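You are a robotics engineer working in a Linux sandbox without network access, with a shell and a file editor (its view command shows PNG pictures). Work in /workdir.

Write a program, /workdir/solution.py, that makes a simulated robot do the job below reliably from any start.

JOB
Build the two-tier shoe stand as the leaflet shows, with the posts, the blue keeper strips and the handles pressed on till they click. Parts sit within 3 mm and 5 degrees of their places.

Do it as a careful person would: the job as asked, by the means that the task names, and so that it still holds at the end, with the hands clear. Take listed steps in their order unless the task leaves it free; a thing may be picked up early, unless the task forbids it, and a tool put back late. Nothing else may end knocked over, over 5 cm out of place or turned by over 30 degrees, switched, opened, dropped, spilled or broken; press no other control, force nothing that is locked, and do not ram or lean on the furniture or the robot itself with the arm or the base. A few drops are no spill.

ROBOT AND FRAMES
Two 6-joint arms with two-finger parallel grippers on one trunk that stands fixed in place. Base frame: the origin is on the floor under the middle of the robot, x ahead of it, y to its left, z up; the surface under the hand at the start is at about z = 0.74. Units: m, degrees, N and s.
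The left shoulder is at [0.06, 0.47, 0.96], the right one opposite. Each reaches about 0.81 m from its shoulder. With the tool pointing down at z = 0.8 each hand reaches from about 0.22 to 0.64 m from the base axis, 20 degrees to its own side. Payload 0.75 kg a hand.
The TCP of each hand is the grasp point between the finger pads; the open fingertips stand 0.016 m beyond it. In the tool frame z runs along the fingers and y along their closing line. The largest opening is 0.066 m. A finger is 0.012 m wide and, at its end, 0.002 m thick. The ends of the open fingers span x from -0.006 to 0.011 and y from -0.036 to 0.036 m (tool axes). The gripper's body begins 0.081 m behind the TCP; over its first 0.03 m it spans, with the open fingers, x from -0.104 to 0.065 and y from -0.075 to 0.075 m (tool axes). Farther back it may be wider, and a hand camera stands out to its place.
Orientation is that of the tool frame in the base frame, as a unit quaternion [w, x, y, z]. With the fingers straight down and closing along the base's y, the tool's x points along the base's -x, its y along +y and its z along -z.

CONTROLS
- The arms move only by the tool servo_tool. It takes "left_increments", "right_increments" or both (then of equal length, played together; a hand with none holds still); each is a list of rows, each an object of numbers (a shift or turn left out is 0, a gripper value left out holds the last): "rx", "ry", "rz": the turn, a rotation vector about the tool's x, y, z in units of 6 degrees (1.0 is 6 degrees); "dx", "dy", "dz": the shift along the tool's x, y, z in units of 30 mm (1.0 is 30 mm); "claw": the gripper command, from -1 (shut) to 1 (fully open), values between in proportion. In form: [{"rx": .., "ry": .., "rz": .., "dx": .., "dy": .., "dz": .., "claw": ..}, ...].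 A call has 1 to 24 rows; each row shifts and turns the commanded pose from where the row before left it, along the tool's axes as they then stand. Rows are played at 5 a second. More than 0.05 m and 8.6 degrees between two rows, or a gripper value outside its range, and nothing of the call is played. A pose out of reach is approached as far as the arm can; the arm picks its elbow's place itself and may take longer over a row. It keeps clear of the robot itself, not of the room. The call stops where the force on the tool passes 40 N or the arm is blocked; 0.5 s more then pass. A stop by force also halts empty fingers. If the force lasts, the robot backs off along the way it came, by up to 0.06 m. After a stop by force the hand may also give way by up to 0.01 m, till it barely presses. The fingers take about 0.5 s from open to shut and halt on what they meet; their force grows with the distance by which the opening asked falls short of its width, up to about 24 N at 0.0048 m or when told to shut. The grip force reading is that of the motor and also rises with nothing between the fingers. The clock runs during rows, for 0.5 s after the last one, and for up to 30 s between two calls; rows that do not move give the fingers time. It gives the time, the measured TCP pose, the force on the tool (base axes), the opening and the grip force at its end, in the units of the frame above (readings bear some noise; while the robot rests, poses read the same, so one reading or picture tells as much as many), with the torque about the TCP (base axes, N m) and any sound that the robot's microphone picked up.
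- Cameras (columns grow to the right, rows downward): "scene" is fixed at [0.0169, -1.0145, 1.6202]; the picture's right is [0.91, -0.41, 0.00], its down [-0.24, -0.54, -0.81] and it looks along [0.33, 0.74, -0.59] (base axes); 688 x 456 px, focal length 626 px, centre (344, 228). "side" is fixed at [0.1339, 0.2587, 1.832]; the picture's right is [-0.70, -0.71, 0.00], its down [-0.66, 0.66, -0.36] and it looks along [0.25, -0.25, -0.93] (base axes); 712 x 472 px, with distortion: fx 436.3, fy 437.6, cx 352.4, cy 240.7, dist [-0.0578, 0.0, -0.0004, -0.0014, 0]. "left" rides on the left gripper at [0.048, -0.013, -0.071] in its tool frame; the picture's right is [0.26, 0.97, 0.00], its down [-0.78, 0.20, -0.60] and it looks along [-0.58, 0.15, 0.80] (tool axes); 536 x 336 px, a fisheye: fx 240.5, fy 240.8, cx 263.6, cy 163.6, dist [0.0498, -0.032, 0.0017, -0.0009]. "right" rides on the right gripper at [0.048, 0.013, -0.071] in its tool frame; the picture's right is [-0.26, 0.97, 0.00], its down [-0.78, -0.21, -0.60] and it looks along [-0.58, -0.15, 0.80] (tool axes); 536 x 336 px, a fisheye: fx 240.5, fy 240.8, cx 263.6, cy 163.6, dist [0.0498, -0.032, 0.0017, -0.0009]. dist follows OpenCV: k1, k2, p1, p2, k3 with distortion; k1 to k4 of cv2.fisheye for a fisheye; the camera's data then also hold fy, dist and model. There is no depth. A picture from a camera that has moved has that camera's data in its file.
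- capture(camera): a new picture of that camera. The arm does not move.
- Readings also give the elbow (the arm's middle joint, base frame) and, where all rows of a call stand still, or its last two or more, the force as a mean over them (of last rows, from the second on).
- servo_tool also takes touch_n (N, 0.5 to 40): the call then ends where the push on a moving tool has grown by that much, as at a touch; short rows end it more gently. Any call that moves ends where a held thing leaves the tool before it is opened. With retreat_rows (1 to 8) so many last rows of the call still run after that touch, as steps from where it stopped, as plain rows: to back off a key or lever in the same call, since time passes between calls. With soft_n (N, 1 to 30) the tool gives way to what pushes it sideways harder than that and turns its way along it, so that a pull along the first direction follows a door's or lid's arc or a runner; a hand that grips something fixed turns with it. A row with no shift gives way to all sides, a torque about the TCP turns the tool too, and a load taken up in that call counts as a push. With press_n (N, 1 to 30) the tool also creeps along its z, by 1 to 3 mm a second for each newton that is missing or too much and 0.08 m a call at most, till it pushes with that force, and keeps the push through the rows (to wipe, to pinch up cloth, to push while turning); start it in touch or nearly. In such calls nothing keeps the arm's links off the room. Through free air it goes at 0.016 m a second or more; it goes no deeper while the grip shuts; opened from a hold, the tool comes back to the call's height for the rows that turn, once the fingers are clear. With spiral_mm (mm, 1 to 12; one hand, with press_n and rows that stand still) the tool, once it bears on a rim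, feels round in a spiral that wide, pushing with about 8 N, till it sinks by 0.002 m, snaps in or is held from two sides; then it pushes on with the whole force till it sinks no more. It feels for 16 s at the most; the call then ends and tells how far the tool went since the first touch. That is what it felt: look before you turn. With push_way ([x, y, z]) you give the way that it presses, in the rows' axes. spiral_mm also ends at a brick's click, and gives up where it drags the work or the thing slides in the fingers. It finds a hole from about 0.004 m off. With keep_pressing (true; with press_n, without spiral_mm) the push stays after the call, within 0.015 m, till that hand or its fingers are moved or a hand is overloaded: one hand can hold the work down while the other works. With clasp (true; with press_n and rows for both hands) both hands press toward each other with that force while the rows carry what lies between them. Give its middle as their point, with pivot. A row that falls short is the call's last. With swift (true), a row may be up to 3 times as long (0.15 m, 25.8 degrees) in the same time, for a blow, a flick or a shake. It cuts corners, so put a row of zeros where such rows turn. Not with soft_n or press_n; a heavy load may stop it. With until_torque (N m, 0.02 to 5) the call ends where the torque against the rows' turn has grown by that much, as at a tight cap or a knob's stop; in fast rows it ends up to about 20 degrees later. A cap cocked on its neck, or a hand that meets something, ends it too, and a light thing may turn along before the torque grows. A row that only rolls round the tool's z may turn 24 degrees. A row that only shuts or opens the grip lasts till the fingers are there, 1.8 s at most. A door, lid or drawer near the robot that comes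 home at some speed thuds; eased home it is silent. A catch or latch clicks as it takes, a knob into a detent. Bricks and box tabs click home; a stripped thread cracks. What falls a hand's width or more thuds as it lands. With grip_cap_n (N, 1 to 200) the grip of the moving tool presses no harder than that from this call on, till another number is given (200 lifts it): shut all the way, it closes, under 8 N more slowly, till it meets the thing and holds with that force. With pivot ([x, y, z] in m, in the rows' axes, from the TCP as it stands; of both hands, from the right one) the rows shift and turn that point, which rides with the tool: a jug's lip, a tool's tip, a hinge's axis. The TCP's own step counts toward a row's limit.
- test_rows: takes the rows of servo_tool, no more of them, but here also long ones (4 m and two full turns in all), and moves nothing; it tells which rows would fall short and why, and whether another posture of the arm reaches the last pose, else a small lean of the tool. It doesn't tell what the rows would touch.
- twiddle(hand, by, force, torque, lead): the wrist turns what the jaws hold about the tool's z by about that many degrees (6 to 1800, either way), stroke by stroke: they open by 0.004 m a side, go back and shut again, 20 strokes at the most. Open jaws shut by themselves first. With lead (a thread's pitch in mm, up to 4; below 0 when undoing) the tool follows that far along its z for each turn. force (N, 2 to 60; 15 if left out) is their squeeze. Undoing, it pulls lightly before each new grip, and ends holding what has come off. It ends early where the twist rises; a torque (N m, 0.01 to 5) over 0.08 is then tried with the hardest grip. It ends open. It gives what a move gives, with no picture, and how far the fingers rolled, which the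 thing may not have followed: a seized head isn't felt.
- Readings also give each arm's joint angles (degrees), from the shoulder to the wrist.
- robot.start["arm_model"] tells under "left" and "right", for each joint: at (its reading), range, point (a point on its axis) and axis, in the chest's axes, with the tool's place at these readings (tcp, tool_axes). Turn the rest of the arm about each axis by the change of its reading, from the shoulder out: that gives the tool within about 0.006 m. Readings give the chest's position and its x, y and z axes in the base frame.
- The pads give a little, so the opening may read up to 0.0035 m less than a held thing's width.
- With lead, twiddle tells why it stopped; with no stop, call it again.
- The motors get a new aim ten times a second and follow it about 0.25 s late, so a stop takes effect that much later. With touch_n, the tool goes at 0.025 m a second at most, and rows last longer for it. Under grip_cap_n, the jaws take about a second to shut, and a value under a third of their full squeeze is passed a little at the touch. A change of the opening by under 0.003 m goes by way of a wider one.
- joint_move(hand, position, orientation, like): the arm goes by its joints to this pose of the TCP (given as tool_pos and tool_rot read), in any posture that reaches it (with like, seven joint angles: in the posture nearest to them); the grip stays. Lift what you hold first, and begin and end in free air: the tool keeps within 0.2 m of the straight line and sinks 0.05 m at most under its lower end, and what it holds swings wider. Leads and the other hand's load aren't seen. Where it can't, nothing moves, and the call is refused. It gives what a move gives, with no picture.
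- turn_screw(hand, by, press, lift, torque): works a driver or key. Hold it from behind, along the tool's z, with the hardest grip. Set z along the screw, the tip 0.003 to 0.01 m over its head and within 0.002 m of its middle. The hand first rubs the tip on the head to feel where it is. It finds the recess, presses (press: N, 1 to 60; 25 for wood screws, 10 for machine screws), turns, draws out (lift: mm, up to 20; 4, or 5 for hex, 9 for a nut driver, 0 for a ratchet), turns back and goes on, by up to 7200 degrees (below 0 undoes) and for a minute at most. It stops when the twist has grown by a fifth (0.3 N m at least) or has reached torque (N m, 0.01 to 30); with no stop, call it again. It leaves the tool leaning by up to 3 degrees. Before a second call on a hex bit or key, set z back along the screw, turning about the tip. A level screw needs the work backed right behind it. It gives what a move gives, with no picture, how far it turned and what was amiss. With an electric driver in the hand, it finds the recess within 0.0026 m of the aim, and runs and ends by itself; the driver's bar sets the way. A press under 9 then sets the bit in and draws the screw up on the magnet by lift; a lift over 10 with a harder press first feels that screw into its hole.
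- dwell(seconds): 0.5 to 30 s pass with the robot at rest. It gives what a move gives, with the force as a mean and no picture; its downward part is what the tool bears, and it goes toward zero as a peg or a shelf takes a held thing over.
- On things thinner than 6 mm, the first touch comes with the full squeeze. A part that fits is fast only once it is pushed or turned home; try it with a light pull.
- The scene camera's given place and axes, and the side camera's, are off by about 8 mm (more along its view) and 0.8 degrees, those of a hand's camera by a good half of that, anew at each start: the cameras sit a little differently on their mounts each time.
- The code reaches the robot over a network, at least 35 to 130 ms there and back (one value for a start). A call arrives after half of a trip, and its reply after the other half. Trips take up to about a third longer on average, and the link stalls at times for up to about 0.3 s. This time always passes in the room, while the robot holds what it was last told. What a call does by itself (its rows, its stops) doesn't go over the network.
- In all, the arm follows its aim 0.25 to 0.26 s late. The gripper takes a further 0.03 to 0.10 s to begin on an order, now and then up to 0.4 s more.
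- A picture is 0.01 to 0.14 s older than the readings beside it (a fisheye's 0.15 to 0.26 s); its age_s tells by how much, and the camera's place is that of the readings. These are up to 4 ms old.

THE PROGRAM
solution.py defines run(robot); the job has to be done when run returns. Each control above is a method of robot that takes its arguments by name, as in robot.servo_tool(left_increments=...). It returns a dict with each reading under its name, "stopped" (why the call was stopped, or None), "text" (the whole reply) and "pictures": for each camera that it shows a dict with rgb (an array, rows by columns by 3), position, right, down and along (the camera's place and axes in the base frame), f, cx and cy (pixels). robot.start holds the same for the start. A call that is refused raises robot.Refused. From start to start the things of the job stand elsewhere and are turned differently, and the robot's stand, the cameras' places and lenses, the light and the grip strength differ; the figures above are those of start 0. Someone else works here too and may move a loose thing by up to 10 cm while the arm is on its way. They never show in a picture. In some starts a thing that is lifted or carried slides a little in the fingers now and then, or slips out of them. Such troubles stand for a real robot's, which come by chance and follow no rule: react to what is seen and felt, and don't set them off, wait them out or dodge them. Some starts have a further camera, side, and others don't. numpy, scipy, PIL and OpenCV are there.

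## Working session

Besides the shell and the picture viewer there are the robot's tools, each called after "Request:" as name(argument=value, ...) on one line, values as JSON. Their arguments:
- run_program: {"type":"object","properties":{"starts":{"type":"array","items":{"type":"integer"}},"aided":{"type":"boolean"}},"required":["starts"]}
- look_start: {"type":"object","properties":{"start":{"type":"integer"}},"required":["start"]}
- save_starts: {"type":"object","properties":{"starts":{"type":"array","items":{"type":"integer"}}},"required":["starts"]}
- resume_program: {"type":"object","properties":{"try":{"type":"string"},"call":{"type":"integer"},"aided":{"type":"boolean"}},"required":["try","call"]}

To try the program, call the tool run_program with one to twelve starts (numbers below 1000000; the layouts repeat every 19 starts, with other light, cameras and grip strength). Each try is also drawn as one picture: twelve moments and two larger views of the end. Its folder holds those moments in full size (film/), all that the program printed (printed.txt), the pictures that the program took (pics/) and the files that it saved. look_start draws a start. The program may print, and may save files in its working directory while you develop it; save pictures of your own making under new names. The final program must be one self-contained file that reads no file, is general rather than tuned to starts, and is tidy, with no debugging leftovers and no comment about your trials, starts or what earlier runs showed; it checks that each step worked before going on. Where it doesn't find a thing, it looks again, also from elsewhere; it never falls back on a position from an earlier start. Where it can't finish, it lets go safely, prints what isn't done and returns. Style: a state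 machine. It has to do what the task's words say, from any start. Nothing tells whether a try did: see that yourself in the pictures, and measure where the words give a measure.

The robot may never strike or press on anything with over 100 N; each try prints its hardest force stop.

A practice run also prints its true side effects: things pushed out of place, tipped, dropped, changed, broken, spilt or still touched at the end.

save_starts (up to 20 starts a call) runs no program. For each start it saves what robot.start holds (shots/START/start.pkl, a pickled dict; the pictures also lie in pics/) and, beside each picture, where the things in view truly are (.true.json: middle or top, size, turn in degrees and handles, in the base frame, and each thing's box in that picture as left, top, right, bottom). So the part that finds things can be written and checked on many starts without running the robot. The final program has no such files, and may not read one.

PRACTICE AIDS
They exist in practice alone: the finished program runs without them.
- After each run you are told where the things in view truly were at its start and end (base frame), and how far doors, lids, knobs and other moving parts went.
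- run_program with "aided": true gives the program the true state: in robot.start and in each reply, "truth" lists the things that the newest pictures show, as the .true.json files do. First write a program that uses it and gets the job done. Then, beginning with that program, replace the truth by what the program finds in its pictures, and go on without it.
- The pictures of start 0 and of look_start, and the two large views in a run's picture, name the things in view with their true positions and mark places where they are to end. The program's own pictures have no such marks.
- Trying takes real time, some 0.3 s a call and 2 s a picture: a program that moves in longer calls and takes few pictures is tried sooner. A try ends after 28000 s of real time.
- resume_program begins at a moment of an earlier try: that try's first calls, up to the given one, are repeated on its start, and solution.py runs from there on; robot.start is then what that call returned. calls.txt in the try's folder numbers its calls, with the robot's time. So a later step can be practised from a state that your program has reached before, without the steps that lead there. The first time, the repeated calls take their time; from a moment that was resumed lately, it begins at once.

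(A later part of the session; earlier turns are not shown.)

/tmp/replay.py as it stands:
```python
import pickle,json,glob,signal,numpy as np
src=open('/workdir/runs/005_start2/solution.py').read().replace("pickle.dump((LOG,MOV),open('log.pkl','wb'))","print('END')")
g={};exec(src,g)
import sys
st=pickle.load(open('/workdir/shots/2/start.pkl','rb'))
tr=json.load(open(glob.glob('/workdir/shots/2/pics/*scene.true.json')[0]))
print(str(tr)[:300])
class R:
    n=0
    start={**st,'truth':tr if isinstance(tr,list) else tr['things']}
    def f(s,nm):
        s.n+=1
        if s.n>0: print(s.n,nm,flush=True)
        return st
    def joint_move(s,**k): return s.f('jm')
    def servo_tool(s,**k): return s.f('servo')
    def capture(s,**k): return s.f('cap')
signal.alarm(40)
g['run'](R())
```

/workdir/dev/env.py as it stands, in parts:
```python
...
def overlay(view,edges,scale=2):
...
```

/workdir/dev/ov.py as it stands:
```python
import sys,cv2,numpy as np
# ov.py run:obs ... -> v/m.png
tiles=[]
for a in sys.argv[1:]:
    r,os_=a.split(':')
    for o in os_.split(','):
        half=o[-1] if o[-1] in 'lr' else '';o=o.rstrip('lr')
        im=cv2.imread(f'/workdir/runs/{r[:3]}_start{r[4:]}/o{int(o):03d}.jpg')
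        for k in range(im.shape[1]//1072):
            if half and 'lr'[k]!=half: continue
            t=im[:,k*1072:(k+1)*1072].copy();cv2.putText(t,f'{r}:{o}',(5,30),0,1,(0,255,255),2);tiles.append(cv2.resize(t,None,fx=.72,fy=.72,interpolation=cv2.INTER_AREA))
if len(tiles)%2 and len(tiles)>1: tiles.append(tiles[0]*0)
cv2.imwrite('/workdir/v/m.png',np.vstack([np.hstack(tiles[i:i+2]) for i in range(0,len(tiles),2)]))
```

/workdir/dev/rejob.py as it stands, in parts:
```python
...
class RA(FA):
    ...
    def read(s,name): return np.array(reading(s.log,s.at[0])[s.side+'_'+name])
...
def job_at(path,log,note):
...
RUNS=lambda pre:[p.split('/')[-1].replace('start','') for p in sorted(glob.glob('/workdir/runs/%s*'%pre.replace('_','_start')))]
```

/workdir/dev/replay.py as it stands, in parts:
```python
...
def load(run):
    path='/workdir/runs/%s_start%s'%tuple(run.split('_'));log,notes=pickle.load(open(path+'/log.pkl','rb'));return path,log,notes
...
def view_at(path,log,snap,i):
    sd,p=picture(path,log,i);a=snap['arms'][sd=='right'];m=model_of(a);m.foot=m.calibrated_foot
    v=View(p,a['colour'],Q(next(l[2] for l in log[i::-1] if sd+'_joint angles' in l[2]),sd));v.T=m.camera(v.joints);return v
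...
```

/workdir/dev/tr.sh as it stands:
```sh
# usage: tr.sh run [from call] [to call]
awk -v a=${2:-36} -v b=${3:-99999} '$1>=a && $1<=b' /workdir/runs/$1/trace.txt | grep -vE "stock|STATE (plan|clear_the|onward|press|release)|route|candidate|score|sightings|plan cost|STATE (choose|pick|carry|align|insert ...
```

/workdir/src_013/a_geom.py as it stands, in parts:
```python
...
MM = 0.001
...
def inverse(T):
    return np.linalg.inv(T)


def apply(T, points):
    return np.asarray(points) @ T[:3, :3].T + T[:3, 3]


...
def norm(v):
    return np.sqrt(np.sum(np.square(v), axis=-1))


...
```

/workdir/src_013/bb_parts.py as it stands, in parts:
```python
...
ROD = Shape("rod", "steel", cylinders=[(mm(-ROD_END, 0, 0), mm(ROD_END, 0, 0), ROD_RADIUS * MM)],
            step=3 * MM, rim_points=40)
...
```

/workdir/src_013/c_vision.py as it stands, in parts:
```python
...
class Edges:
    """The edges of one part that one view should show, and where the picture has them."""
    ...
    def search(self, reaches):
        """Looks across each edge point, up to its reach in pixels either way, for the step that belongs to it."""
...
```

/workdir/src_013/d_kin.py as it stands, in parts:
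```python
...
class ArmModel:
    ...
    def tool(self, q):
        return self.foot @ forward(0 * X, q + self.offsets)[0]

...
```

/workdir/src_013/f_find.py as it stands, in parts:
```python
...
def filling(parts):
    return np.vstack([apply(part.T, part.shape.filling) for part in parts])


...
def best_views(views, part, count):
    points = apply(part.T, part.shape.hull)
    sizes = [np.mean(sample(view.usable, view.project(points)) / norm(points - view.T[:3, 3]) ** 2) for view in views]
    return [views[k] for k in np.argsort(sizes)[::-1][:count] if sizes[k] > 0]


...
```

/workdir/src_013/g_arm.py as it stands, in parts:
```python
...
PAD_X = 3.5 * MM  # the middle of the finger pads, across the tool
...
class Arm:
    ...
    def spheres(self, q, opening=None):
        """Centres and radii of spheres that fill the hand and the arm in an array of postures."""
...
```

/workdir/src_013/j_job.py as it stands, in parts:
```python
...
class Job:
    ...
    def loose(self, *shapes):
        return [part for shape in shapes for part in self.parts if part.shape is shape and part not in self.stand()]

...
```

Request:
run_program(starts=[75,1001,1002,1003,1004,1005,1006,1007,1008,1009,1010,1011])

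```text
start 75: the program ran to its end; ended at 1127 s after 599 calls; force stops 0; side effects: none; picture: runs/013_start75/film.png
truly, at the start (base frame, m): stand base frame middle [0.534, 0.047, 0.759], turned -88.0 degrees; steel rod middle [0.469, 0.468, 0.757], turned 0.0 degrees; steel rod middle [0.469, 0.437, 0.757], turned 0.0 degrees; steel rod middle [0.47, 0.406, 0.757], turned 0.0 degrees; steel rod middle [0.47, 0.375, 0.757], turned 0.0 degrees; steel rod middle [0.47, 0.344, 0.757], turned 0.0 degrees; steel rod middle [0.47, 0.313, 0.757], turned 0.0 degrees; steel rod middle [0.47, 0.282, 0.757], turned 0.0 degrees; steel rod middle [0.47, 0.251, 0.757], turned 0.0 degrees; notched side bar middle [0.633, -0.17, 0.754], turned -93.0 degrees; notched side bar middle [0.552, -0.238, 0.754], turned -98.0 degrees; corner post middle [0.307, -0.212, 0.838], turned 98.0 degrees; corner post middle [0.315, -0.267, 0.838], turned 98.0 degrees; corner post middle [0.323, -0.321, 0.838], turned 98.0 degrees; corner post middle [0.331, -0.375, 0.838], turned 98.0 degrees; arched handle middle [0.507, -0.306, 0.789], turned -88.0 degrees
truly, at the end (base frame, m): stand base frame middle [0.536, 0.046, 0.759], turned -88.0 degrees; steel rod middle [0.59, 0.047, 0.911], turned 92.0 degrees; steel rod middle [0.554, 0.047, 0.911], turned 92.0 degrees; steel rod middle [0.517, 0.045, 0.911], turned 92.0 degrees; steel rod middle [0.481, 0.044, 0.911], turned 92.0 degrees; steel rod middle [0.481, 0.045, 0.765], turned 92.0 degrees; steel rod middle [0.517, 0.045, 0.765], turned 92.0 degrees; steel rod middle [0.554, 0.047, 0.765], turned 92.0 degrees; steel rod middle [0.59, 0.047, 0.765], turned 92.0 degrees; notched side bar middle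 [0.541, -0.11, 0.91], turned -88.0 degrees; notched side bar middle [0.53, 0.2, 0.91], turned 92.0 degrees; corner post middle [0.62, 0.204, 0.85], turned 80.0 degrees; corner post middle [0.451, -0.112, 0.85], turned -100.0 degrees; corner post middle [0.44, 0.197, 0.85], turned 7.0 degrees; corner post middle [0.631, -0.106, 0.85], turned -79.0 degrees; arched handle middle [0.53, 0.2, 0.972], turned 92.0 degrees
The shoe stand is built.
real 2100 s, cpu 222 s

start 1001: the program ran to its end; ended at 1169 s after 639 calls; force stops 0; side effects: none; picture: runs/013_start1001/film.png
truly, at the start (base frame, m): stand base frame middle [0.522, -0.067, 0.759], turned -95.0 degrees; steel rod middle [0.449, 0.375, 0.757], turned 4.0 degrees; steel rod middle [0.452, 0.344, 0.757], turned 4.0 degrees; steel rod middle [0.454, 0.313, 0.757], turned 4.0 degrees; steel rod middle [0.456, 0.282, 0.757], turned 4.0 degrees; steel rod middle [0.458, 0.251, 0.757], turned 4.0 degrees; steel rod middle [0.46, 0.221, 0.757], turned 4.0 degrees; steel rod middle [0.462, 0.19, 0.757], turned 4.0 degrees; steel rod middle [0.464, 0.159, 0.757], turned 4.0 degrees; notched side bar middle [0.515, -0.285, 0.754], turned -88.0 degrees; notched side bar middle [0.545, -0.339, 0.754], turned -87.0 degrees; corner post middle [0.33, -0.281, 0.838], turned 81.0 degrees; corner post middle [0.322, -0.336, 0.838], turned 81.0 degrees; corner post middle [0.314, -0.39, 0.838], turned 81.0 degrees; corner post middle [0.305, -0.445, 0.838], turned 81.0 degrees; arched handle middle [0.532, -0.406, 0.789], turned -96.0 degrees
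truly, at the end (base frame, m): stand base frame middle [0.521, -0.069, 0.759], turned -95.0 degrees; steel rod middle [0.467, -0.063, 0.765], turned 85.0 degrees; steel rod middle [0.575, -0.073, 0.911], turned -95.0 degrees; steel rod middle [0.504, -0.066, 0.911], turned 85.0 degrees; steel rod middle [0.467, -0.063, 0.911], turned 85.0 degrees; steel rod middle [0.539, -0.069, 0.911], turned 85.0 degrees; steel rod middle [0.503, -0.067, 0.765], turned 85.0 degrees; steel rod middle [0.539, -0.07, 0.765], turned -95.0 degrees; steel rod middle [0.575, -0.074, 0.765], turned -95.0 degrees; notched side bar middle [0.536, 0.086, 0.91], turned 85.0 degrees; notched side bar middle [0.507, -0.223, 0.91], turned -95.0 degrees; corner post middle [0.626, 0.077, 0.85], turned -81.0 degrees; corner post middle [0.446, 0.094, 0.85], turned -127.0 degrees; corner post middle [0.417, -0.214, 0.85], turned 155.0 degrees; corner post middle [0.596, -0.231, 0.85], turned -84.0 degrees; arched handle middle [0.536, 0.086, 0.972], turned 85.0 degrees
The shoe stand is built.
real 2212 s, cpu 244 s

start 1002: the program ran to its end; ended at 1097 s after 596 calls; force stops 0; side effects: none; picture: runs/013_start1002/film.png
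truly, at the start (base frame, m): stand base frame middle [0.511, -0.021, 0.759], turned 92.0 degrees; steel rod middle [0.478, 0.415, 0.757], turned -4.0 degrees; steel rod middle [0.476, 0.384, 0.757], turned -4.0 degrees; steel rod middle [0.474, 0.353, 0.757], turned -4.0 degrees; steel rod middle [0.472, 0.322, 0.757], turned -4.0 degrees; steel rod middle [0.47, 0.291, 0.757], turned -4.0 degrees; steel rod middle [0.468, 0.26, 0.757], turned -4.0 degrees; steel rod middle [0.466, 0.229, 0.757], turned -4.0 degrees; steel rod middle [0.464, 0.198, 0.757], turned -4.0 degrees; notched side bar middle [0.534, -0.228, 0.754], turned -88.0 degrees; notched side bar middle [0.482, -0.298, 0.754], turned -83.0 degrees; corner post middle [0.334, -0.254, 0.838], turned 79.0 degrees; corner post middle [0.324, -0.308, 0.838], turned 79.0 degrees; corner post middle [0.313, -0.362, 0.838], turned 79.0 degrees; corner post middle [0.302, -0.416, 0.838], turned 79.0 degrees; arched handle middle [0.523, -0.365, 0.789], turned -98.0 degrees
truly, at the end (base frame, m): stand base frame middle [0.512, -0.022, 0.759], turned 92.0 degrees; steel rod middle [0.458, -0.025, 0.765], turned 92.0 degrees; steel rod middle [0.567, -0.022, 0.911], turned 92.0 degrees; steel rod middle [0.531, -0.023, 0.911], turned 92.0 degrees; steel rod middle [0.459, -0.026, 0.911], turned 92.0 degrees; steel rod middle [0.495, -0.024, 0.911], turned 92.0 degrees; steel rod middle [0.495, -0.024, 0.765], turned 92.0 degrees; steel rod middle [0.531, -0.022, 0.765], turned -88.0 degrees; steel rod middle [0.566, -0.021, 0.765], turned -87.0 degrees; notched side bar middle [0.519, -0.178, 0.91], turned -88.0 degrees; notched side bar middle [0.506, 0.133, 0.91], turned 92.0 degrees; corner post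 middle [0.596, 0.136, 0.85], turned 141.0 degrees; corner post middle [0.429, -0.181, 0.85], turned 36.0 degrees; corner post middle [0.416, 0.129, 0.85], turned -38.0 degrees; corner post middle [0.609, -0.174, 0.85], turned -38.0 degrees; arched handle middle [0.506, 0.133, 0.972], turned 93.0 degrees
The shoe stand is built.
real 2085 s, cpu 228 s

start 1003: the program ran to its end; ended at 1155 s after 614 calls; force stops 0; side effects: none; picture: runs/013_start1003/film.png
truly, at the start (base frame, m): stand base frame middle [0.553, -0.036, 0.759], turned -89.0 degrees; steel rod middle [0.517, 0.396, 0.757], turned -2.0 degrees; steel rod middle [0.516, 0.365, 0.757], turned -2.0 degrees; steel rod middle [0.515, 0.334, 0.757], turned -2.0 degrees; steel rod middle [0.514, 0.303, 0.757], turned -2.0 degrees; steel rod middle [0.513, 0.272, 0.757], turned -2.0 degrees; steel rod middle [0.512, 0.241, 0.757], turned -2.0 degrees; steel rod middle [0.511, 0.21, 0.757], turned -2.0 degrees; steel rod middle [0.51, 0.179, 0.757], turned -2.0 degrees; notched side bar middle [0.548, -0.261, 0.754], turned -96.0 degrees; notched side bar middle [0.533, -0.344, 0.754], turned -85.0 degrees; corner post middle [0.361, -0.314, 0.838], turned 87.0 degrees; corner post middle [0.358, -0.369, 0.838], turned 87.0 degrees; corner post middle [0.355, -0.424, 0.838], turned 87.0 degrees; corner post middle [0.352, -0.479, 0.838], turned 87.0 degrees; arched handle middle [0.652, -0.423, 0.789], turned -89.0 degrees
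truly, at the end (base frame, m): stand base frame middle [0.553, -0.036, 0.759], turned -89.0 degrees; steel rod middle [0.498, -0.035, 0.765], turned 91.0 degrees; steel rod middle [0.571, -0.036, 0.911], turned 91.0 degrees; steel rod middle [0.535, -0.036, 0.911], turned -89.0 degrees; steel rod middle [0.499, -0.037, 0.911], turned 91.0 degrees; steel rod middle [0.607, -0.035, 0.911], turned -89.0 degrees; steel rod middle [0.535, -0.036, 0.765], turned -89.0 degrees; steel rod middle [0.571, -0.036, 0.765], turned -89.0 degrees; steel rod middle [0.607, -0.036, 0.765], turned -89.0 degrees; notched side bar middle [0.551, 0.12, 0.91], turned 91.0 degrees; notched side bar middle [0.555, -0.191, 0.91], turned -89.0 degrees; corner post middle [0.465, -0.192, 0.85], turned 28.0 degrees; corner post middle [0.461, 0.118, 0.85], turned -53.0 degrees; corner post middle [0.645, -0.19, 0.85], turned -35.0 degrees; corner post middle [0.641, 0.12, 0.85], turned 147.0 degrees; arched handle middle [0.555, -0.191, 0.972], turned -89.0 degrees
The shoe stand is built.
real 2147 s, cpu 235 s

start 1004: the program ran to its end; ended at 1101 s after 593 calls; force stops 0; side effects: none; picture: runs/013_start1004/film.png
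truly, at the start (base frame, m): stand base frame middle [0.542, -0.024, 0.759], turned -92.0 degrees; steel rod middle [0.514, 0.45, 0.757], turned 3.0 degrees; steel rod middle [0.516, 0.419, 0.757], turned 3.0 degrees; steel rod middle [0.518, 0.388, 0.757], turned 3.0 degrees; steel rod middle [0.519, 0.357, 0.757], turned 3.0 degrees; steel rod middle [0.521, 0.326, 0.757], turned 3.0 degrees; steel rod middle [0.523, 0.295, 0.757], turned 3.0 degrees; steel rod middle [0.524, 0.264, 0.757], turned 3.0 degrees; steel rod middle [0.526, 0.233, 0.757], turned 3.0 degrees; notched side bar middle [0.557, -0.231, 0.754], turned -94.0 degrees; notched side bar middle [0.561, -0.301, 0.754], turned -91.0 degrees; corner post middle [0.379, -0.23, 0.838], turned 90.0 degrees; corner post middle [0.379, -0.285, 0.838], turned 90.0 degrees; corner post middle [0.38, -0.34, 0.838], turned 90.0 degrees; corner post middle [0.38, -0.395, 0.838], turned 90.0 degrees; arched handle middle [0.537, -0.368, 0.789], turned -85.0 degrees
truly, at the end (base frame, m): stand base frame middle [0.541, -0.024, 0.759], turned -92.0 degrees; steel rod middle [0.523, -0.022, 0.765], turned 88.0 degrees; steel rod middle [0.487, -0.023, 0.765], turned 88.0 degrees; steel rod middle [0.595, -0.027, 0.911], turned -92.0 degrees; steel rod middle [0.559, -0.026, 0.911], turned 88.0 degrees; steel rod middle [0.487, -0.024, 0.911], turned -92.0 degrees; steel rod middle [0.524, -0.024, 0.911], turned -92.0 degrees; steel rod middle [0.559, -0.025, 0.765], turned -92.0 degrees; steel rod middle [0.595, -0.027, 0.765], turned -92.0 degrees; notched side bar middle [0.536, -0.179, 0.91], turned -92.0 degrees; notched side bar middle [0.547, 0.131, 0.91], turned 88.0 degrees; corner post middle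 [0.636, 0.128, 0.85], turned 168.0 degrees; corner post middle [0.626, -0.182, 0.85], turned -51.0 degrees; corner post middle [0.446, -0.176, 0.85], turned 29.0 degrees; corner post middle [0.456, 0.134, 0.85], turned 8.0 degrees; arched handle middle [0.547, 0.131, 0.972], turned 88.0 degrees
The shoe stand is built.
real 2116 s, cpu 215 s

start 1005: the program ran to its end; ended at 1303 s after 658 calls; force stops 0; side effects: none; picture: runs/013_start1005/film.png
truly, at the start (base frame, m): stand base frame middle [0.525, 0.045, 0.759], turned -81.0 degrees; steel rod middle [0.438, 0.489, 0.757], turned 2.0 degrees; steel rod middle [0.439, 0.458, 0.757], turned 2.0 degrees; steel rod middle [0.44, 0.428, 0.757], turned 2.0 degrees; steel rod middle [0.441, 0.397, 0.757], turned 2.0 degrees; steel rod middle [0.442, 0.366, 0.757], turned 2.0 degrees; steel rod middle [0.443, 0.335, 0.757], turned 2.0 degrees; steel rod middle [0.444, 0.304, 0.757], turned 2.0 degrees; steel rod middle [0.445, 0.273, 0.757], turned 2.0 degrees; notched side bar middle [0.472, -0.176, 0.754], turned -91.0 degrees; notched side bar middle [0.576, -0.228, 0.754], turned -88.0 degrees; corner post middle [0.298, -0.21, 0.838], turned 99.0 degrees; corner post middle [0.306, -0.264, 0.838], turned 99.0 degrees; corner post middle [0.315, -0.318, 0.838], turned 99.0 degrees; corner post middle [0.323, -0.373, 0.838], turned 99.0 degrees; arched handle middle [0.522, -0.3, 0.789], turned -96.0 degrees
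truly, at the end (base frame, m): stand base frame middle [0.526, 0.045, 0.759], turned -81.0 degrees; steel rod middle [0.508, 0.042, 0.765], turned 99.0 degrees; steel rod middle [0.58, 0.052, 0.911], turned 99.0 degrees; steel rod middle [0.544, 0.047, 0.911], turned 99.0 degrees; steel rod middle [0.508, 0.042, 0.911], turned -81.0 degrees; steel rod middle [0.473, 0.035, 0.911], turned 99.0 degrees; steel rod middle [0.473, 0.037, 0.765], turned 99.0 degrees; steel rod middle [0.544, 0.047, 0.765], turned 99.0 degrees; steel rod middle [0.579, 0.053, 0.765], turned 99.0 degrees; notched side bar middle [0.503, 0.198, 0.91], turned 99.0 degrees; notched side bar middle [0.55, -0.109, 0.91], turned -81.0 degrees; corner post middle [0.591, 0.211, 0.85], turned -172.0 degrees; corner post middle [0.461, -0.122, 0.85], turned -157.0 degrees; corner post middle [0.413, 0.184, 0.85], turned 2.0 degrees; corner post middle [0.639, -0.095, 0.85], turned -31.0 degrees; arched handle middle [0.55, -0.109, 0.972], turned -81.0 degrees
Setback: the right hand met something on its way to the side bar
The shoe stand is built.
real 2312 s, cpu 304 s

start 1006: the program ran to its end; ended at 1108 s after 612 calls; force stops 0; side effects: none; picture: runs/013_start1006/film.png
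truly, at the start (base frame, m): stand base frame middle [0.534, 0.047, 0.759], turned -88.0 degrees; steel rod middle [0.469, 0.468, 0.757], turned 0.0 degrees; steel rod middle [0.469, 0.437, 0.757], turned 0.0 degrees; steel rod middle [0.47, 0.406, 0.757], turned 0.0 degrees; steel rod middle [0.47, 0.375, 0.757], turned 0.0 degrees; steel rod middle [0.47, 0.344, 0.757], turned 0.0 degrees; steel rod middle [0.47, 0.313, 0.757], turned 0.0 degrees; steel rod middle [0.47, 0.282, 0.757], turned 0.0 degrees; steel rod middle [0.47, 0.251, 0.757], turned 0.0 degrees; notched side bar middle [0.633, -0.17, 0.754], turned -93.0 degrees; notched side bar middle [0.552, -0.238, 0.754], turned -98.0 degrees; corner post middle [0.307, -0.212, 0.838], turned 98.0 degrees; corner post middle [0.315, -0.267, 0.838], turned 98.0 degrees; corner post middle [0.323, -0.321, 0.838], turned 98.0 degrees; corner post middle [0.331, -0.375, 0.838], turned 98.0 degrees; arched handle middle [0.507, -0.306, 0.789], turned -88.0 degrees
truly, at the end (base frame, m): stand base frame middle [0.537, 0.045, 0.759], turned -88.0 degrees; steel rod middle [0.592, 0.046, 0.911], turned 92.0 degrees; steel rod middle [0.556, 0.046, 0.911], turned 92.0 degrees; steel rod middle [0.519, 0.045, 0.911], turned 92.0 degrees; steel rod middle [0.484, 0.044, 0.911], turned 92.0 degrees; steel rod middle [0.484, 0.044, 0.765], turned 92.0 degrees; steel rod middle [0.519, 0.045, 0.765], turned 92.0 degrees; steel rod middle [0.556, 0.046, 0.765], turned 92.0 degrees; steel rod middle [0.591, 0.048, 0.765], turned 92.0 degrees; notched side bar middle [0.543, -0.11, 0.91], turned -88.0 degrees; notched side bar middle [0.532, 0.2, 0.91], turned 92.0 degrees; corner post middle [0.621, 0.203, 0.85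], turned 80.0 degrees; corner post middle [0.453, -0.113, 0.85], turned -101.0 degrees; corner post middle [0.442, 0.197, 0.85], turned 7.0 degrees; corner post middle [0.633, -0.106, 0.85], turned -80.0 degrees; arched handle middle [0.532, 0.2, 0.972], turned 92.0 degrees
Setback: the base frame is not where it was expected
The shoe stand is built.
real 2123 s, cpu 236 s

start 1007: the program ran to its end; ended at 1106 s after 593 calls; force stops 0; side effects: none; picture: runs/013_start1007/film.png
truly, at the start (base frame, m): stand base frame middle [0.525, 0.042, 0.759], turned -87.0 degrees; steel rod middle [0.474, 0.483, 0.757], turned 2.0 degrees; steel rod middle [0.475, 0.452, 0.757], turned 2.0 degrees; steel rod middle [0.476, 0.421, 0.757], turned 2.0 degrees; steel rod middle [0.477, 0.39, 0.757], turned 2.0 degrees; steel rod middle [0.478, 0.359, 0.757], turned 2.0 degrees; steel rod middle [0.479, 0.328, 0.757], turned 2.0 degrees; steel rod middle [0.48, 0.297, 0.757], turned 2.0 degrees; steel rod middle [0.481, 0.266, 0.757], turned 2.0 degrees; notched side bar middle [0.504, -0.18, 0.754], turned -96.0 degrees; notched side bar middle [0.53, -0.245, 0.754], turned -90.0 degrees; corner post middle [0.322, -0.164, 0.838], turned 87.0 degrees; corner post middle [0.319, -0.219, 0.838], turned 87.0 degrees; corner post middle [0.316, -0.274, 0.838], turned 87.0 degrees; corner post middle [0.313, -0.328, 0.838], turned 87.0 degrees; arched handle middle [0.608, -0.31, 0.789], turned -97.0 degrees
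truly, at the end (base frame, m): stand base frame middle [0.526, 0.04, 0.759], turned -87.0 degrees; steel rod middle [0.472, 0.037, 0.765], turned 93.0 degrees; steel rod middle [0.581, 0.042, 0.911], turned 94.0 degrees; steel rod middle [0.545, 0.042, 0.911], turned 94.0 degrees; steel rod middle [0.509, 0.039, 0.911], turned 93.0 degrees; steel rod middle [0.472, 0.037, 0.911], turned 93.0 degrees; steel rod middle [0.508, 0.039, 0.765], turned 93.0 degrees; steel rod middle [0.544, 0.042, 0.765], turned 93.0 degrees; steel rod middle [0.58, 0.044, 0.765], turned 93.0 degrees; notched side bar middle [0.517, 0.195, 0.91], turned 93.0 degrees; notched side bar middle [0.536, -0.115, 0.91], turned -87.0 degrees; corner post middle [0.607, 0.2, 0.85], turned 111.0 degrees; corner post middle [0.446, -0.12, 0.85], turned -149.0 degrees; corner post middle [0.427, 0.189, 0.85], turned -10.0 degrees; corner post middle [0.625, -0.109, 0.85], turned -90.0 degrees; arched handle middle [0.517, 0.195, 0.972], turned 94.0 degrees
The shoe stand is built.
real 2081 s, cpu 220 s

start 1008: the program ran to its end; ended at 1143 s after 593 calls; force stops 0; side effects: none; picture: runs/013_start1008/film.png
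truly, at the start (base frame, m): stand base frame middle [0.529, 0.062, 0.759], turned -86.0 degrees; steel rod middle [0.472, 0.498, 0.757], turned 1.0 degrees; steel rod middle [0.473, 0.467, 0.757], turned 1.0 degrees; steel rod middle [0.473, 0.436, 0.757], turned 1.0 degrees; steel rod middle [0.474, 0.405, 0.757], turned 1.0 degrees; steel rod middle [0.474, 0.374, 0.757], turned 1.0 degrees; steel rod middle [0.475, 0.343, 0.757], turned 1.0 degrees; steel rod middle [0.475, 0.312, 0.757], turned 1.0 degrees; steel rod middle [0.476, 0.281, 0.757], turned 1.0 degrees; notched side bar middle [0.557, -0.182, 0.754], turned -78.0 degrees; notched side bar middle [0.517, -0.251, 0.754], turned 95.0 degrees; corner post middle [0.318, -0.207, 0.838], turned 102.0 degrees; corner post middle [0.33, -0.26, 0.838], turned 102.0 degrees; corner post middle [0.342, -0.314, 0.838], turned 102.0 degrees; corner post middle [0.354, -0.368, 0.838], turned 102.0 degrees; arched handle middle [0.537, -0.325, 0.789], turned -89.0 degrees
truly, at the end (base frame, m): stand base frame middle [0.529, 0.062, 0.759], turned -86.0 degrees; steel rod middle [0.474, 0.059, 0.765], turned 94.0 degrees; steel rod middle [0.583, 0.065, 0.911], turned 94.0 degrees; steel rod middle [0.547, 0.063, 0.911], turned 94.0 degrees; steel rod middle [0.475, 0.059, 0.911], turned 94.0 degrees; steel rod middle [0.511, 0.06, 0.911], turned 94.0 degrees; steel rod middle [0.511, 0.061, 0.765], turned 94.0 degrees; steel rod middle [0.546, 0.064, 0.765], turned 94.0 degrees; steel rod middle [0.583, 0.066, 0.765], turned 94.0 degrees; notched side bar middle [0.519, 0.217, 0.91], turned 94.0 degrees; notched side bar middle [0.539, -0.092, 0.91], turned -86.0 degrees; corner post middle [0.608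, 0.223, 0.85], turned -153.0 degrees; corner post middle [0.449, -0.098, 0.85], turned -90.0 degrees; corner post middle [0.429, 0.211, 0.85], turned 22.0 degrees; corner post middle [0.629, -0.086, 0.85], turned -74.0 degrees; arched handle middle [0.539, -0.092, 0.972], turned -86.0 degrees
The shoe stand is built.
real 2095 s, cpu 223 s

start 1009: the program ran to its end; ended at 1243 s after 618 calls; force stops 0; side effects: none; picture: runs/013_start1009/film.png
truly, at the start (base frame, m): stand base frame middle [0.486, 0.051, 0.759], turned -90.0 degrees; steel rod middle [0.499, 0.482, 0.757], turned -5.0 degrees; steel rod middle [0.497, 0.451, 0.757], turned -5.0 degrees; steel rod middle [0.495, 0.42, 0.757], turned -5.0 degrees; steel rod middle [0.492, 0.389, 0.757], turned -5.0 degrees; steel rod middle [0.49, 0.358, 0.757], turned -5.0 degrees; steel rod middle [0.487, 0.328, 0.757], turned -5.0 degrees; steel rod middle [0.485, 0.297, 0.757], turned -5.0 degrees; steel rod middle [0.482, 0.266, 0.757], turned -5.0 degrees; notched side bar middle [0.521, -0.423, 0.754], turned 86.0 degrees; notched side bar middle [0.545, -0.209, 0.754], turned 82.0 degrees; corner post middle [0.308, -0.15, 0.838], turned 95.0 degrees; corner post middle [0.313, -0.205, 0.838], turned 95.0 degrees; corner post middle [0.317, -0.259, 0.838], turned 95.0 degrees; corner post middle [0.322, -0.314, 0.838], turned 95.0 degrees; arched handle middle [0.524, -0.288, 0.789], turned -93.0 degrees
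truly, at the end (base frame, m): stand base frame middle [0.486, 0.051, 0.759], turned -90.0 degrees; steel rod middle [0.432, 0.051, 0.765], turned -90.0 degrees; steel rod middle [0.541, 0.05, 0.911], turned 90.0 degrees; steel rod middle [0.468, 0.051, 0.911], turned 90.0 degrees; steel rod middle [0.432, 0.052, 0.911], turned 90.0 degrees; steel rod middle [0.505, 0.05, 0.911], turned 90.0 degrees; steel rod middle [0.468, 0.051, 0.765], turned 90.0 degrees; steel rod middle [0.504, 0.051, 0.765], turned 90.0 degrees; steel rod middle [0.54, 0.05, 0.765], turned -90.0 degrees; notched side bar middle [0.485, -0.104, 0.91], turned -90.0 degrees; notched side bar middle [0.487, 0.206, 0.91], turned 90.0 degrees; corner post middle [0.577, 0.205, 0.85], turned 114.0 degrees; corner post middle [0.575, -0.105, 0.85], turned -147.0 degrees; corner post middle [0.395, -0.104, 0.85], turned 172.0 degrees; corner post middle [0.397, 0.206, 0.85], turned 39.0 degrees; arched handle middle [0.487, 0.206, 0.972], turned 90.0 degrees
The shoe stand is built.
real 2183 s, cpu 282 s

start 1010: the program ran to its end; ended at 1133 s after 598 calls; force stops 0; side effects: none; picture: runs/013_start1010/film.png
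truly, at the start (base frame, m): stand base frame middle [0.543, 0.001, 0.759], turned -90.0 degrees; steel rod middle [0.521, 0.425, 0.757], turned -1.0 degrees; steel rod middle [0.521, 0.394, 0.757], turned -1.0 degrees; steel rod middle [0.52, 0.363, 0.757], turned -1.0 degrees; steel rod middle [0.519, 0.332, 0.757], turned -1.0 degrees; steel rod middle [0.519, 0.301, 0.757], turned -1.0 degrees; steel rod middle [0.518, 0.27, 0.757], turned -1.0 degrees; steel rod middle [0.517, 0.239, 0.757], turned -1.0 degrees; steel rod middle [0.517, 0.208, 0.757], turned -1.0 degrees; notched side bar middle [0.523, -0.201, 0.754], turned -87.0 degrees; notched side bar middle [0.569, -0.288, 0.754], turned -100.0 degrees; corner post middle [0.367, -0.278, 0.838], turned 99.0 degrees; corner post middle [0.375, -0.333, 0.838], turned 99.0 degrees; corner post middle [0.383, -0.387, 0.838], turned 99.0 degrees; corner post middle [0.391, -0.441, 0.838], turned 99.0 degrees; arched handle middle [0.541, -0.365, 0.789], turned -95.0 degrees
truly, at the end (base frame, m): stand base frame middle [0.546, -0.001, 0.759], turned -90.0 degrees; steel rod middle [0.492, -0.002, 0.765], turned 90.0 degrees; steel rod middle [0.564, -0.001, 0.911], turned -90.0 degrees; steel rod middle [0.528, -0.001, 0.911], turned 90.0 degrees; steel rod middle [0.492, -0.002, 0.911], turned 90.0 degrees; steel rod middle [0.6, -0.002, 0.911], turned -90.0 degrees; steel rod middle [0.528, -0.001, 0.765], turned -90.0 degrees; steel rod middle [0.564, 0.0, 0.765], turned -90.0 degrees; steel rod middle [0.6, -0.002, 0.765], turned -90.0 degrees; notched side bar middle [0.546, 0.153, 0.91], turned 90.0 degrees; notched side bar middle [0.546, -0.156, 0.91], turned -90.0 degrees; corner post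 middle [0.456, 0.154, 0.85], turned -142.0 degrees; corner post middle [0.455, -0.156, 0.85], turned -42.0 degrees; corner post middle [0.635, -0.157, 0.85], turned -1.0 degrees; corner post middle [0.636, 0.153, 0.85], turned 178.0 degrees; arched handle middle [0.546, 0.153, 0.972], turned 90.0 degrees
The shoe stand is built.
real 2109 s, cpu 229 s

start 1011: the program ran to its end; ended at 1149 s after 614 calls; force stops 0; side effects: none; picture: runs/013_start1011/film.png
truly, at the start (base frame, m): stand base frame middle [0.509, 0.176, 0.759], turned -86.0 degrees; steel rod middle [0.462, 0.599, 0.757], turned 0.0 degrees; steel rod middle [0.462, 0.568, 0.757], turned 0.0 degrees; steel rod middle [0.463, 0.537, 0.757], turned 0.0 degrees; steel rod middle [0.463, 0.506, 0.757], turned 0.0 degrees; steel rod middle [0.463, 0.475, 0.757], turned 0.0 degrees; steel rod middle [0.463, 0.444, 0.757], turned 0.0 degrees; steel rod middle [0.463, 0.413, 0.757], turned 0.0 degrees; steel rod middle [0.464, 0.382, 0.757], turned 0.0 degrees; notched side bar middle [0.563, -0.057, 0.754], turned -107.0 degrees; notched side bar middle [0.499, -0.155, 0.754], turned -87.0 degrees; corner post middle [0.347, -0.114, 0.838], turned 83.0 degrees; corner post middle [0.34, -0.168, 0.838], turned 83.0 degrees; corner post middle [0.333, -0.223, 0.838], turned 83.0 degrees; corner post middle [0.326, -0.277, 0.838], turned 83.0 degrees; arched handle middle [0.546, -0.217, 0.789], turned -93.0 degrees
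truly, at the end (base frame, m): stand base frame middle [0.509, 0.175, 0.759], turned -86.0 degrees; steel rod middle [0.455, 0.171, 0.765], turned 94.0 degrees; steel rod middle [0.526, 0.176, 0.911], turned 94.0 degrees; steel rod middle [0.491, 0.173, 0.911], turned -86.0 degrees; steel rod middle [0.455, 0.171, 0.911], turned 94.0 degrees; steel rod middle [0.563, 0.179, 0.911], turned 94.0 degrees; steel rod middle [0.49, 0.174, 0.765], turned 94.0 degrees; steel rod middle [0.526, 0.178, 0.765], turned -86.0 degrees; steel rod middle [0.563, 0.18, 0.765], turned 94.0 degrees; notched side bar middle [0.497, 0.33, 0.91], turned 94.0 degrees; notched side bar middle [0.52, 0.021, 0.91], turned -86.0 degrees; corner post middle [0.587, 0.337, 0.85], turned 128.0 degrees; corner post middle [0.61, 0.027, 0.85], turned 128.0 degrees; corner post middle [0.408, 0.323, 0.85], turned -112.0 degrees; corner post middle [0.43, 0.014, 0.85], turned -113.0 degrees; arched handle middle [0.52, 0.021, 0.972], turned -86.0 degrees
The shoe stand is built.
real 2100 s, cpu 219 s
```

```bash
cd /workdir; grep -v rows /tmp/mockall.txt | grep -v "^[0-9]*:" | head; for s in 1005 1006; do n=$(grep "STATE recover" runs/013_start$s/trace.txt | awk '{print $1}'); echo == $s $n; V=1 sh dev/tr.sh 013_start$s $((n-14)) $((n+24)) 170; done; grep "stock side bar" runs/013_start1005/trace.txt | awk '$NF>400'
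```

```text
bash: line 209: setsid: command not found
== 1005 357
 343 639 obs 44 bar 74:0.91,128:0.90 frame 196:0.94,187:0.96 post 0:0.00,96:1.00 post 125:0.98,0:0.00 post 0:0.00,97:1.00 post 31:0.57,0:0.00 | bar 0.1 -0.0 -0.2 -0.1 0.1
 343 639 pegs [[1.1, 0.4, 50.0], [1.2, 0.0, 49.9]]
 344 642 lowered [-0.1 -0.3 33.3] [0. -0.1 3.9]
 350 649 obs 45 bar 159:0.96,131:0.95 frame 336:0.93,186:0.97 post 0:0.00,72:1.00 post 124:0.97,0:0.00 post 6:1.00,50:1.00 post 5:0.62,0:0.00 | bar 0.0 -1.0 -0.6 -0.4 -0.
 350 649 pegs [[-0.0, -0.9, -0.5], [-0.1, -0.4, -0.7]]
 350 649 SLOT right side bar
 350 649 stages r(70,14 l1v) r(70,14 l0v)
 354 662 obs 46 bar 113:0.97 | bar -0.7 0.7 0.1 0.8 0.4 0.1 | view 0.1 -0.1 -0.2 -0.0 -0.0 -0.0
 356 665 reached [0.7 -0.2 4.9]
 357 667 reached [1.1 0.6 5.]
 357 667 STATE recover
 360 671 STATE look_again
 376 700 known 20
== 1006 575
 562 1024 obs 80 handle 94:1.00 | handle -0.3 0.3 0.1 0.0 -0.5 -0.1 | view 0.1 -0.0 -0.1 -0.0 0.0 -0.0
 564 1028 reached [1. -0.6 -0.6]
 565 1029 width 0.015 [1.4 -0.7 -0.3]
 568 1038 STATE watch
 572 1045 obs 81 handle 163:0.72,49:0.82 frame 1:1.00,0:0.00 post 0:0.00,22:1.00 post 32:0.89,13:0.81 post 0:0.00,0:0.00 post 93:0.99,0:0.00 bar 0:0.00,14:0.93 bar 71:0.8
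 572 1045 pegs [[-0.6, 1.1, 44.7], [-0.6, 1.5, 44.5]]
 575 1047 obs 82 handle 192:0.83,45:0.84 frame 0:0.00,0:0.00 post 0:0.00,39:0.95 post 32:0.87,3:1.00 post 0:0.00,0:0.00 post 89:1.00,0:0.00 bar 0:0.00,14:0.94 bar 72:0.81
 575 1047 STATE recover
 576 1049 STATE look_again
 591 1075 known 23
 591 1075 SLOT right handle
 591 1075 stages r(1,91 l30v) r(1,91 l30v)
 593 1078 STATE watch
 597 1085 obs 83 handle 201:0.94,53:0.89 frame 228:0.77,0:0.00 post 0:0.00,13:0.88 post 63:1.00,14:0.93 post 0:0.00,0:0.00 post 80:1.00,0:0.00 bar 0:0.00,14:1.00 bar 99:0
 597 1085 pegs [[0.8, -0.1, 43.9], [0.8, 0.9, 43.5]]
  52   78 stock side bar [ 475. -173.  740.] 832 0.89 759
  52   78 stock side bar [ 475. -173.  740.] 891 0.99 875
  52   78 stock side bar [ 475. -172.  766.] 729 0.8 539
  52   78 stock side bar [ 475. -172.  766.] 766 0.85 609
  52   78 stock side bar [ 580. -225.  740.] 717 0.89 725
  52   78 stock side bar [ 579. -225.  740.] 757 0.97 828
  52   78 stock side bar [ 580. -225.  766.] 634 0.79 539
  52   78 stock side bar [ 580. -225.  766.] 657 0.82 571
 376  700 stock side bar [ 579. -224.  740.] 836 0.98 760
 391  736 stock side bar [ 579. -224.  741.] 935 0.98 853
 406  789 stock side bar [ 579. -224.  741.] 935 0.98 852
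```

```bash
cd /workdir; awk '$1>=376 && $1<=420' runs/013_start1005/trace.txt | grep -vE "route" | cut -c1-110 | awk '!/stock rod/' | head -70; python3 dev/ov.py 013_1005:46,47
```

```text
 376  700 stock base frame [528.  47. 740.] 1003 0.81 639
 376  700 stock keeper strip [296. 124. 740.] 299 0.97 419
 376  700 stock keeper strip [286. -46. 740.] 279 1.0 346
 376  700 stock side bar [ 579. -224.  740.] 836 0.98 760
 376  700 stock handle [ 526. -297.  740.] 758 0.99 634
 376  700 stock handle [ 482. -383.  740.] 627 0.99 518
 376  700 stock post holder [ 313. -289.  739.] 256 0.6 180
 376  700 score 0.67
 376  700 score 0.58
 376  700 score 0.55
 376  700 score 0.54
 376  700 score 0.53
 376  700 known 20
 391  736 stock base frame [528.  47. 740.] 1599 0.83 941
 391  736 stock keeper strip [296. 122. 740.] 453 0.99 549
 391  736 stock keeper strip [286. -48. 740.] 348 0.96 366
 391  736 stock side bar [ 579. -224.  741.] 935 0.98 853
 391  736 stock handle [ 526. -297.  740.] 922 0.99 771
 391  736 stock handle [ 482. -382.  741.] 932 0.99 782
 391  736 stock post holder [ 311. -291.  739.] 448 0.77 292
 391  736 score 0.63
 391  736 score 0.55
 391  736 score 0.33
 391  736 score 0.31
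 391  736 score 0.36
 391  736 score 0.28
 391  736 score 0.26
 391  736 score 0.25
 391  736 score 0.25
 391  736 score 0.24
 391  736 score 0.24
 391  736 score 0.23
 391  736 score 0.22
 391  736 score 0.22
 391  736 score 0.22
 391  736 score 0.22
 391  736 score 0.23
 391  736 score 0.22
 391  736 score 0.2
 391  736 known 20
 406  789 stock base frame [528.  46. 740.] 1592 0.82 960
 406  789 stock keeper strip [296. 122. 741.] 429 0.94 514
 406  789 stock keeper strip [286. -48. 740.] 383 0.97 442
 406  789 stock side bar [ 579. -224.  741.] 935 0.98 852
 406  789 stock handle [ 526. -297.  740.] 873 0.99 698
 406  789 stock handle [ 482. -383.  741.] 946 0.99 763
 406  789 stock post holder [ 313. -289.  739.] 595 0.84 447
 406  789 score 0.49
 406  789 score 0.49
 406  789 score 0.39
 406  789 known 23
 406  789 STATE choose
 406  789 SLOT right side bar
 406  789 STATE clear_the_way
 406  789 STATE plan
 406  789 plan cost 12.33
 406  789 stages r(70,14 l0^) r(70,14 l0^)
 406  789 STATE pick
 409  813 obs 47 bar 217:0.94 | bar -0.2 -1.3 0.0 -0.5 -0.4 -0.0 | view 0.0 0.1 -0.1 0.0 0.0 0.0
 411  816 reached [-0.3  0.1  4.6]
 412  818 reached [0.4 0.9 4.6]
 413  819 width 0.0232 [0.3 0.8 4.7]
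 414  821 STATE onward
 414  821 STATE carry
 416  825 STATE watch
 419  835 STATE align
```

View /workdir/v/m.png

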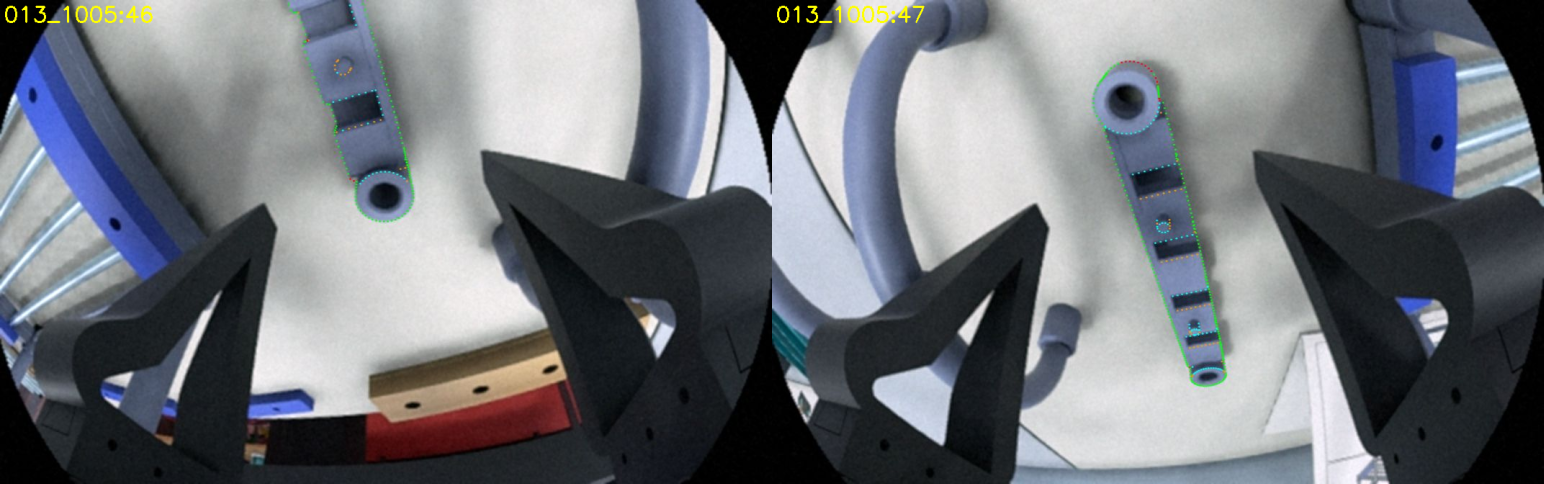

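```bash
cd /workdir; cat > dev/treach.py <<'E'
exec(open('/workdir/dev/rejob.py').read())
trace=lambda*a:0
for run in RUNS('012')+RUNS('013'):
    path,log,notes=load(run);seen=-9
    for l in open(path+'/trace.txt'):
        w=l.split()
        if len(w)>2 and w[2]=='reached':
            i=int(w[0]);res=np.array([float(x) for x in re.findall(r'-?[\d.]+',l.split('reached')[1])])
            if i==seen+1: continue
            seen=i;n=[n for n in notes if n[0]<=i][-1]
            if n[1]!='pick': 
                if norm(res)>3.5: print(run,i,'handover',res)
                continue
            j=job_at(path,log,n);sd='left' if 'left_increments' in log[i][1] else 'right';arm=j.arms[sd=='right'];q=Q(log[i][2],sd)
            c,r=arm.spheres(q,log[i][2][sd+'_grip_width']);T=arm.model.tool(q)
            own=min(j.parts,key=lambda p:cKDTree(filling([p])).query(apply(T,(PAD_X,0,.008)))[0]);best=(9,)
            for p in j.parts:
                if p is own: continue
                pts=filling([p]);d,k=cKDTree(pts).query(c);e=np.where(r>.012,d-.8*r,9);s=e.argmin();best=min(best,(e[s],s,p.shape.name,np.round(apply(inverse(T),pts[k[s]])/MM).tolist()))
            if best[0]<.007 or norm(res)>3.5: print(run,i,own.shape.name,res,'clear %.1f'%(best[0]/MM),*best[1:])
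E
python3 dev/treach.py
```

```text
012_78 357 side bar [-0.3  0.2  0.5] clear 4.8 11 handle [19.0, 57.0, -63.0]
012_82 519 keeper strip [ 0.1 -0.1 -0.3] clear 2.1 28 post holder [60.0, -23.0, -67.0]
012_84 215 post [-0.1 -1.3  4.7] clear 62.1 20 post [-21.0, -28.0, 38.0]
012_85 154 keeper strip [0.4 0.7 0.7] clear 4.3 9 base frame [25.0, 43.0, -27.0]
012_85 204 side bar [2.6 2.1 2.5] clear 13.2 8 keeper strip [-4.0, 51.0, -19.0]
012_86 399 side bar [ 0.2 -0.1 -0.4] clear 3.3 29 post holder [71.0, 13.0, -78.0]
012_86 520 keeper strip [ 0.5 -1.9 -0.1] clear 4.9 21 post holder [31.0, -36.0, -37.0]
012_86 544 keeper strip [ 0.7 -1.9 -0.5] clear 1.0 35 post holder [-91.0, 38.0, -108.0]
012_87 541 keeper strip [-0.2 -1.8  2.5] clear 3.1 9 base frame [26.0, 31.0, -24.0]
012_90 371 side bar [-0.2 -0.6  0.2] clear 3.6 9 keeper strip [14.0, 41.0, -21.0]
012_92 330 side bar [0.6 0.8 1. ] clear 2.6 27 handle [-0.0, 73.0, -78.0]
012_92 373 side bar [-1.3  0.1 -0.7] clear 0.6 9 keeper strip [14.0, 38.0, -23.0]
013_1002 361 side bar [ 0.2  1.  -0. ] clear 0.2 9 keeper strip [13.0, 39.0, -24.0]
013_1004 361 side bar [-0.8 -1.3 -1.3] clear 0.2 9 keeper strip [16.0, 39.0, -24.0]
013_1005 356 side bar [ 0.7 -0.2  4.9] clear 6.5 27 handle [2.0, 68.0, -71.0]
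013_1005 411 side bar [-0.3  0.1  4.6] clear 5.1 24 handle [1.0, -68.0, -72.0]
013_1006 352 side bar [0.4 1.7 1. ] clear 3.4 9 keeper strip [17.0, 48.0, -34.0]
013_1007 312 side bar [-0.9  0.1 -1. ] clear 6.9 21 post [26.0, -47.0, -29.0]
013_1007 355 side bar [-0.1 -0.3 -0.5] clear 5.1 9 handle [18.0, 48.0, -28.0]
013_1009 383 side bar [-0.4 -0.4 -0.7] clear 3.9 27 handle [7.0, 65.0, -73.0]
013_1011 205 side bar [1.  2.8 2.7] clear 1.3 9 keeper strip [21.0, 44.0, -32.0]
013_1011 371 side bar [-0.4  0.3 -0.9] clear -1.8 29 post holder [60.0, 11.0, -70.0]
013_75 353 side bar [ 0.4 -0.3  0.5] clear 6.1 9 keeper strip [15.0, 51.0, -34.0]
```

```bash
cd /workdir; awk '$1>=376 && $1<=406' runs/013_start1005/trace.txt | grep "stock rod" | cut -c1-80 | awk 'NR<=14 || NR>30'; grep -h "stock rod" runs/012_*/trace.txt runs/013_start1006/trace.txt | awk '$1>60' | awk '{print $1, $(NF-2), $(NF-1)}' | tr '\n' ';'; python3 - <<'E'
exec(open('/workdir/dev/rejob.py').read())
trace=lambda*a:0
path,log,notes=load('013_1005');n=[n for n in notes if n[1]=='look_again'][0];j=job_at(path,log,n)
views=[view_at(path,log,n[2],i) for i in range(n[0],392) if log[i][0]=='capture'];tiles=[]
for vs in (views[:5],views):
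  for v in (best_views(vs,j.loose(ROD)[0],3)*3)[:3]:
    es=[Edges(v,p,j.parts) for p in j.loose(ROD)];es=[e for e in es if len(e.point)]
    for e in es: e.search(np.full(len(e.point),2))
    tiles.append(overlay(v,es,1))
cv2.imwrite('/workdir/v/m.png',np.vstack([np.hstack(tiles[i:i+3]) for i in (0,3)])[...,::-1])
E
```

```text
 376  700 stock rod [440. 370. 757.] 106 0.69 94
 376  700 stock rod [437. 462. 757.] 40 0.28 -18
 376  700 stock rod [439. 399. 757.] 22 0.23 -24
 376  700 stock rod [438. 430. 757.] 27 0.25 -31
 376  700 stock rod rack [442. 384. 741.] 60 0.28 -16
 376  700 stock rod [469. 351. 795.] 37 0.42 -13
 376  700 stock rod [503. 317. 803.] 40 0.56 35
 376  700 stock rod [433. 284. 815.] 21 0.27 -30
 376  700 stock rod [452. 264. 820.] 42 0.37 -73
 376  700 stock rod [555. 293. 798.] 14 0.44 -17
 391  736 stock rod [442. 371. 757.] 156 0.48 89
 391  736 stock rod rack [443. 383. 741.] 162 0.39 -15
 391  736 stock rod [468. 354. 794.] 76 0.37 4
 391  736 stock rod [425. 342. 796.] 31 0.21 -21
 391  736 stock rod rack [447. 263. 740.] 119 0.18 -171
 406  789 stock rod [442. 368. 757.] 514 0.77 329
 406  789 stock rod rack [442. 383. 741.] 659 0.65 376
 406  789 stock rod [440. 430. 755.] 531 0.78 296
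 406  789 stock rod [439. 461. 755.] 450 0.71 278
 406  789 stock rod [442. 399. 754.] 409 0.67 193
486 621 0.81;486 432 0.67;486 959 0.89;165 651 0.88;165 769 0.92;165 705 0.83;165 707 0.84;165 774 0.63;539 461 0.91;507 600 0.94;544 605 0.96;324 69 0.7;324 13 0.34;324 34 0.7;324 12 0.27;324 97 0.57;591 500 0.86;
```

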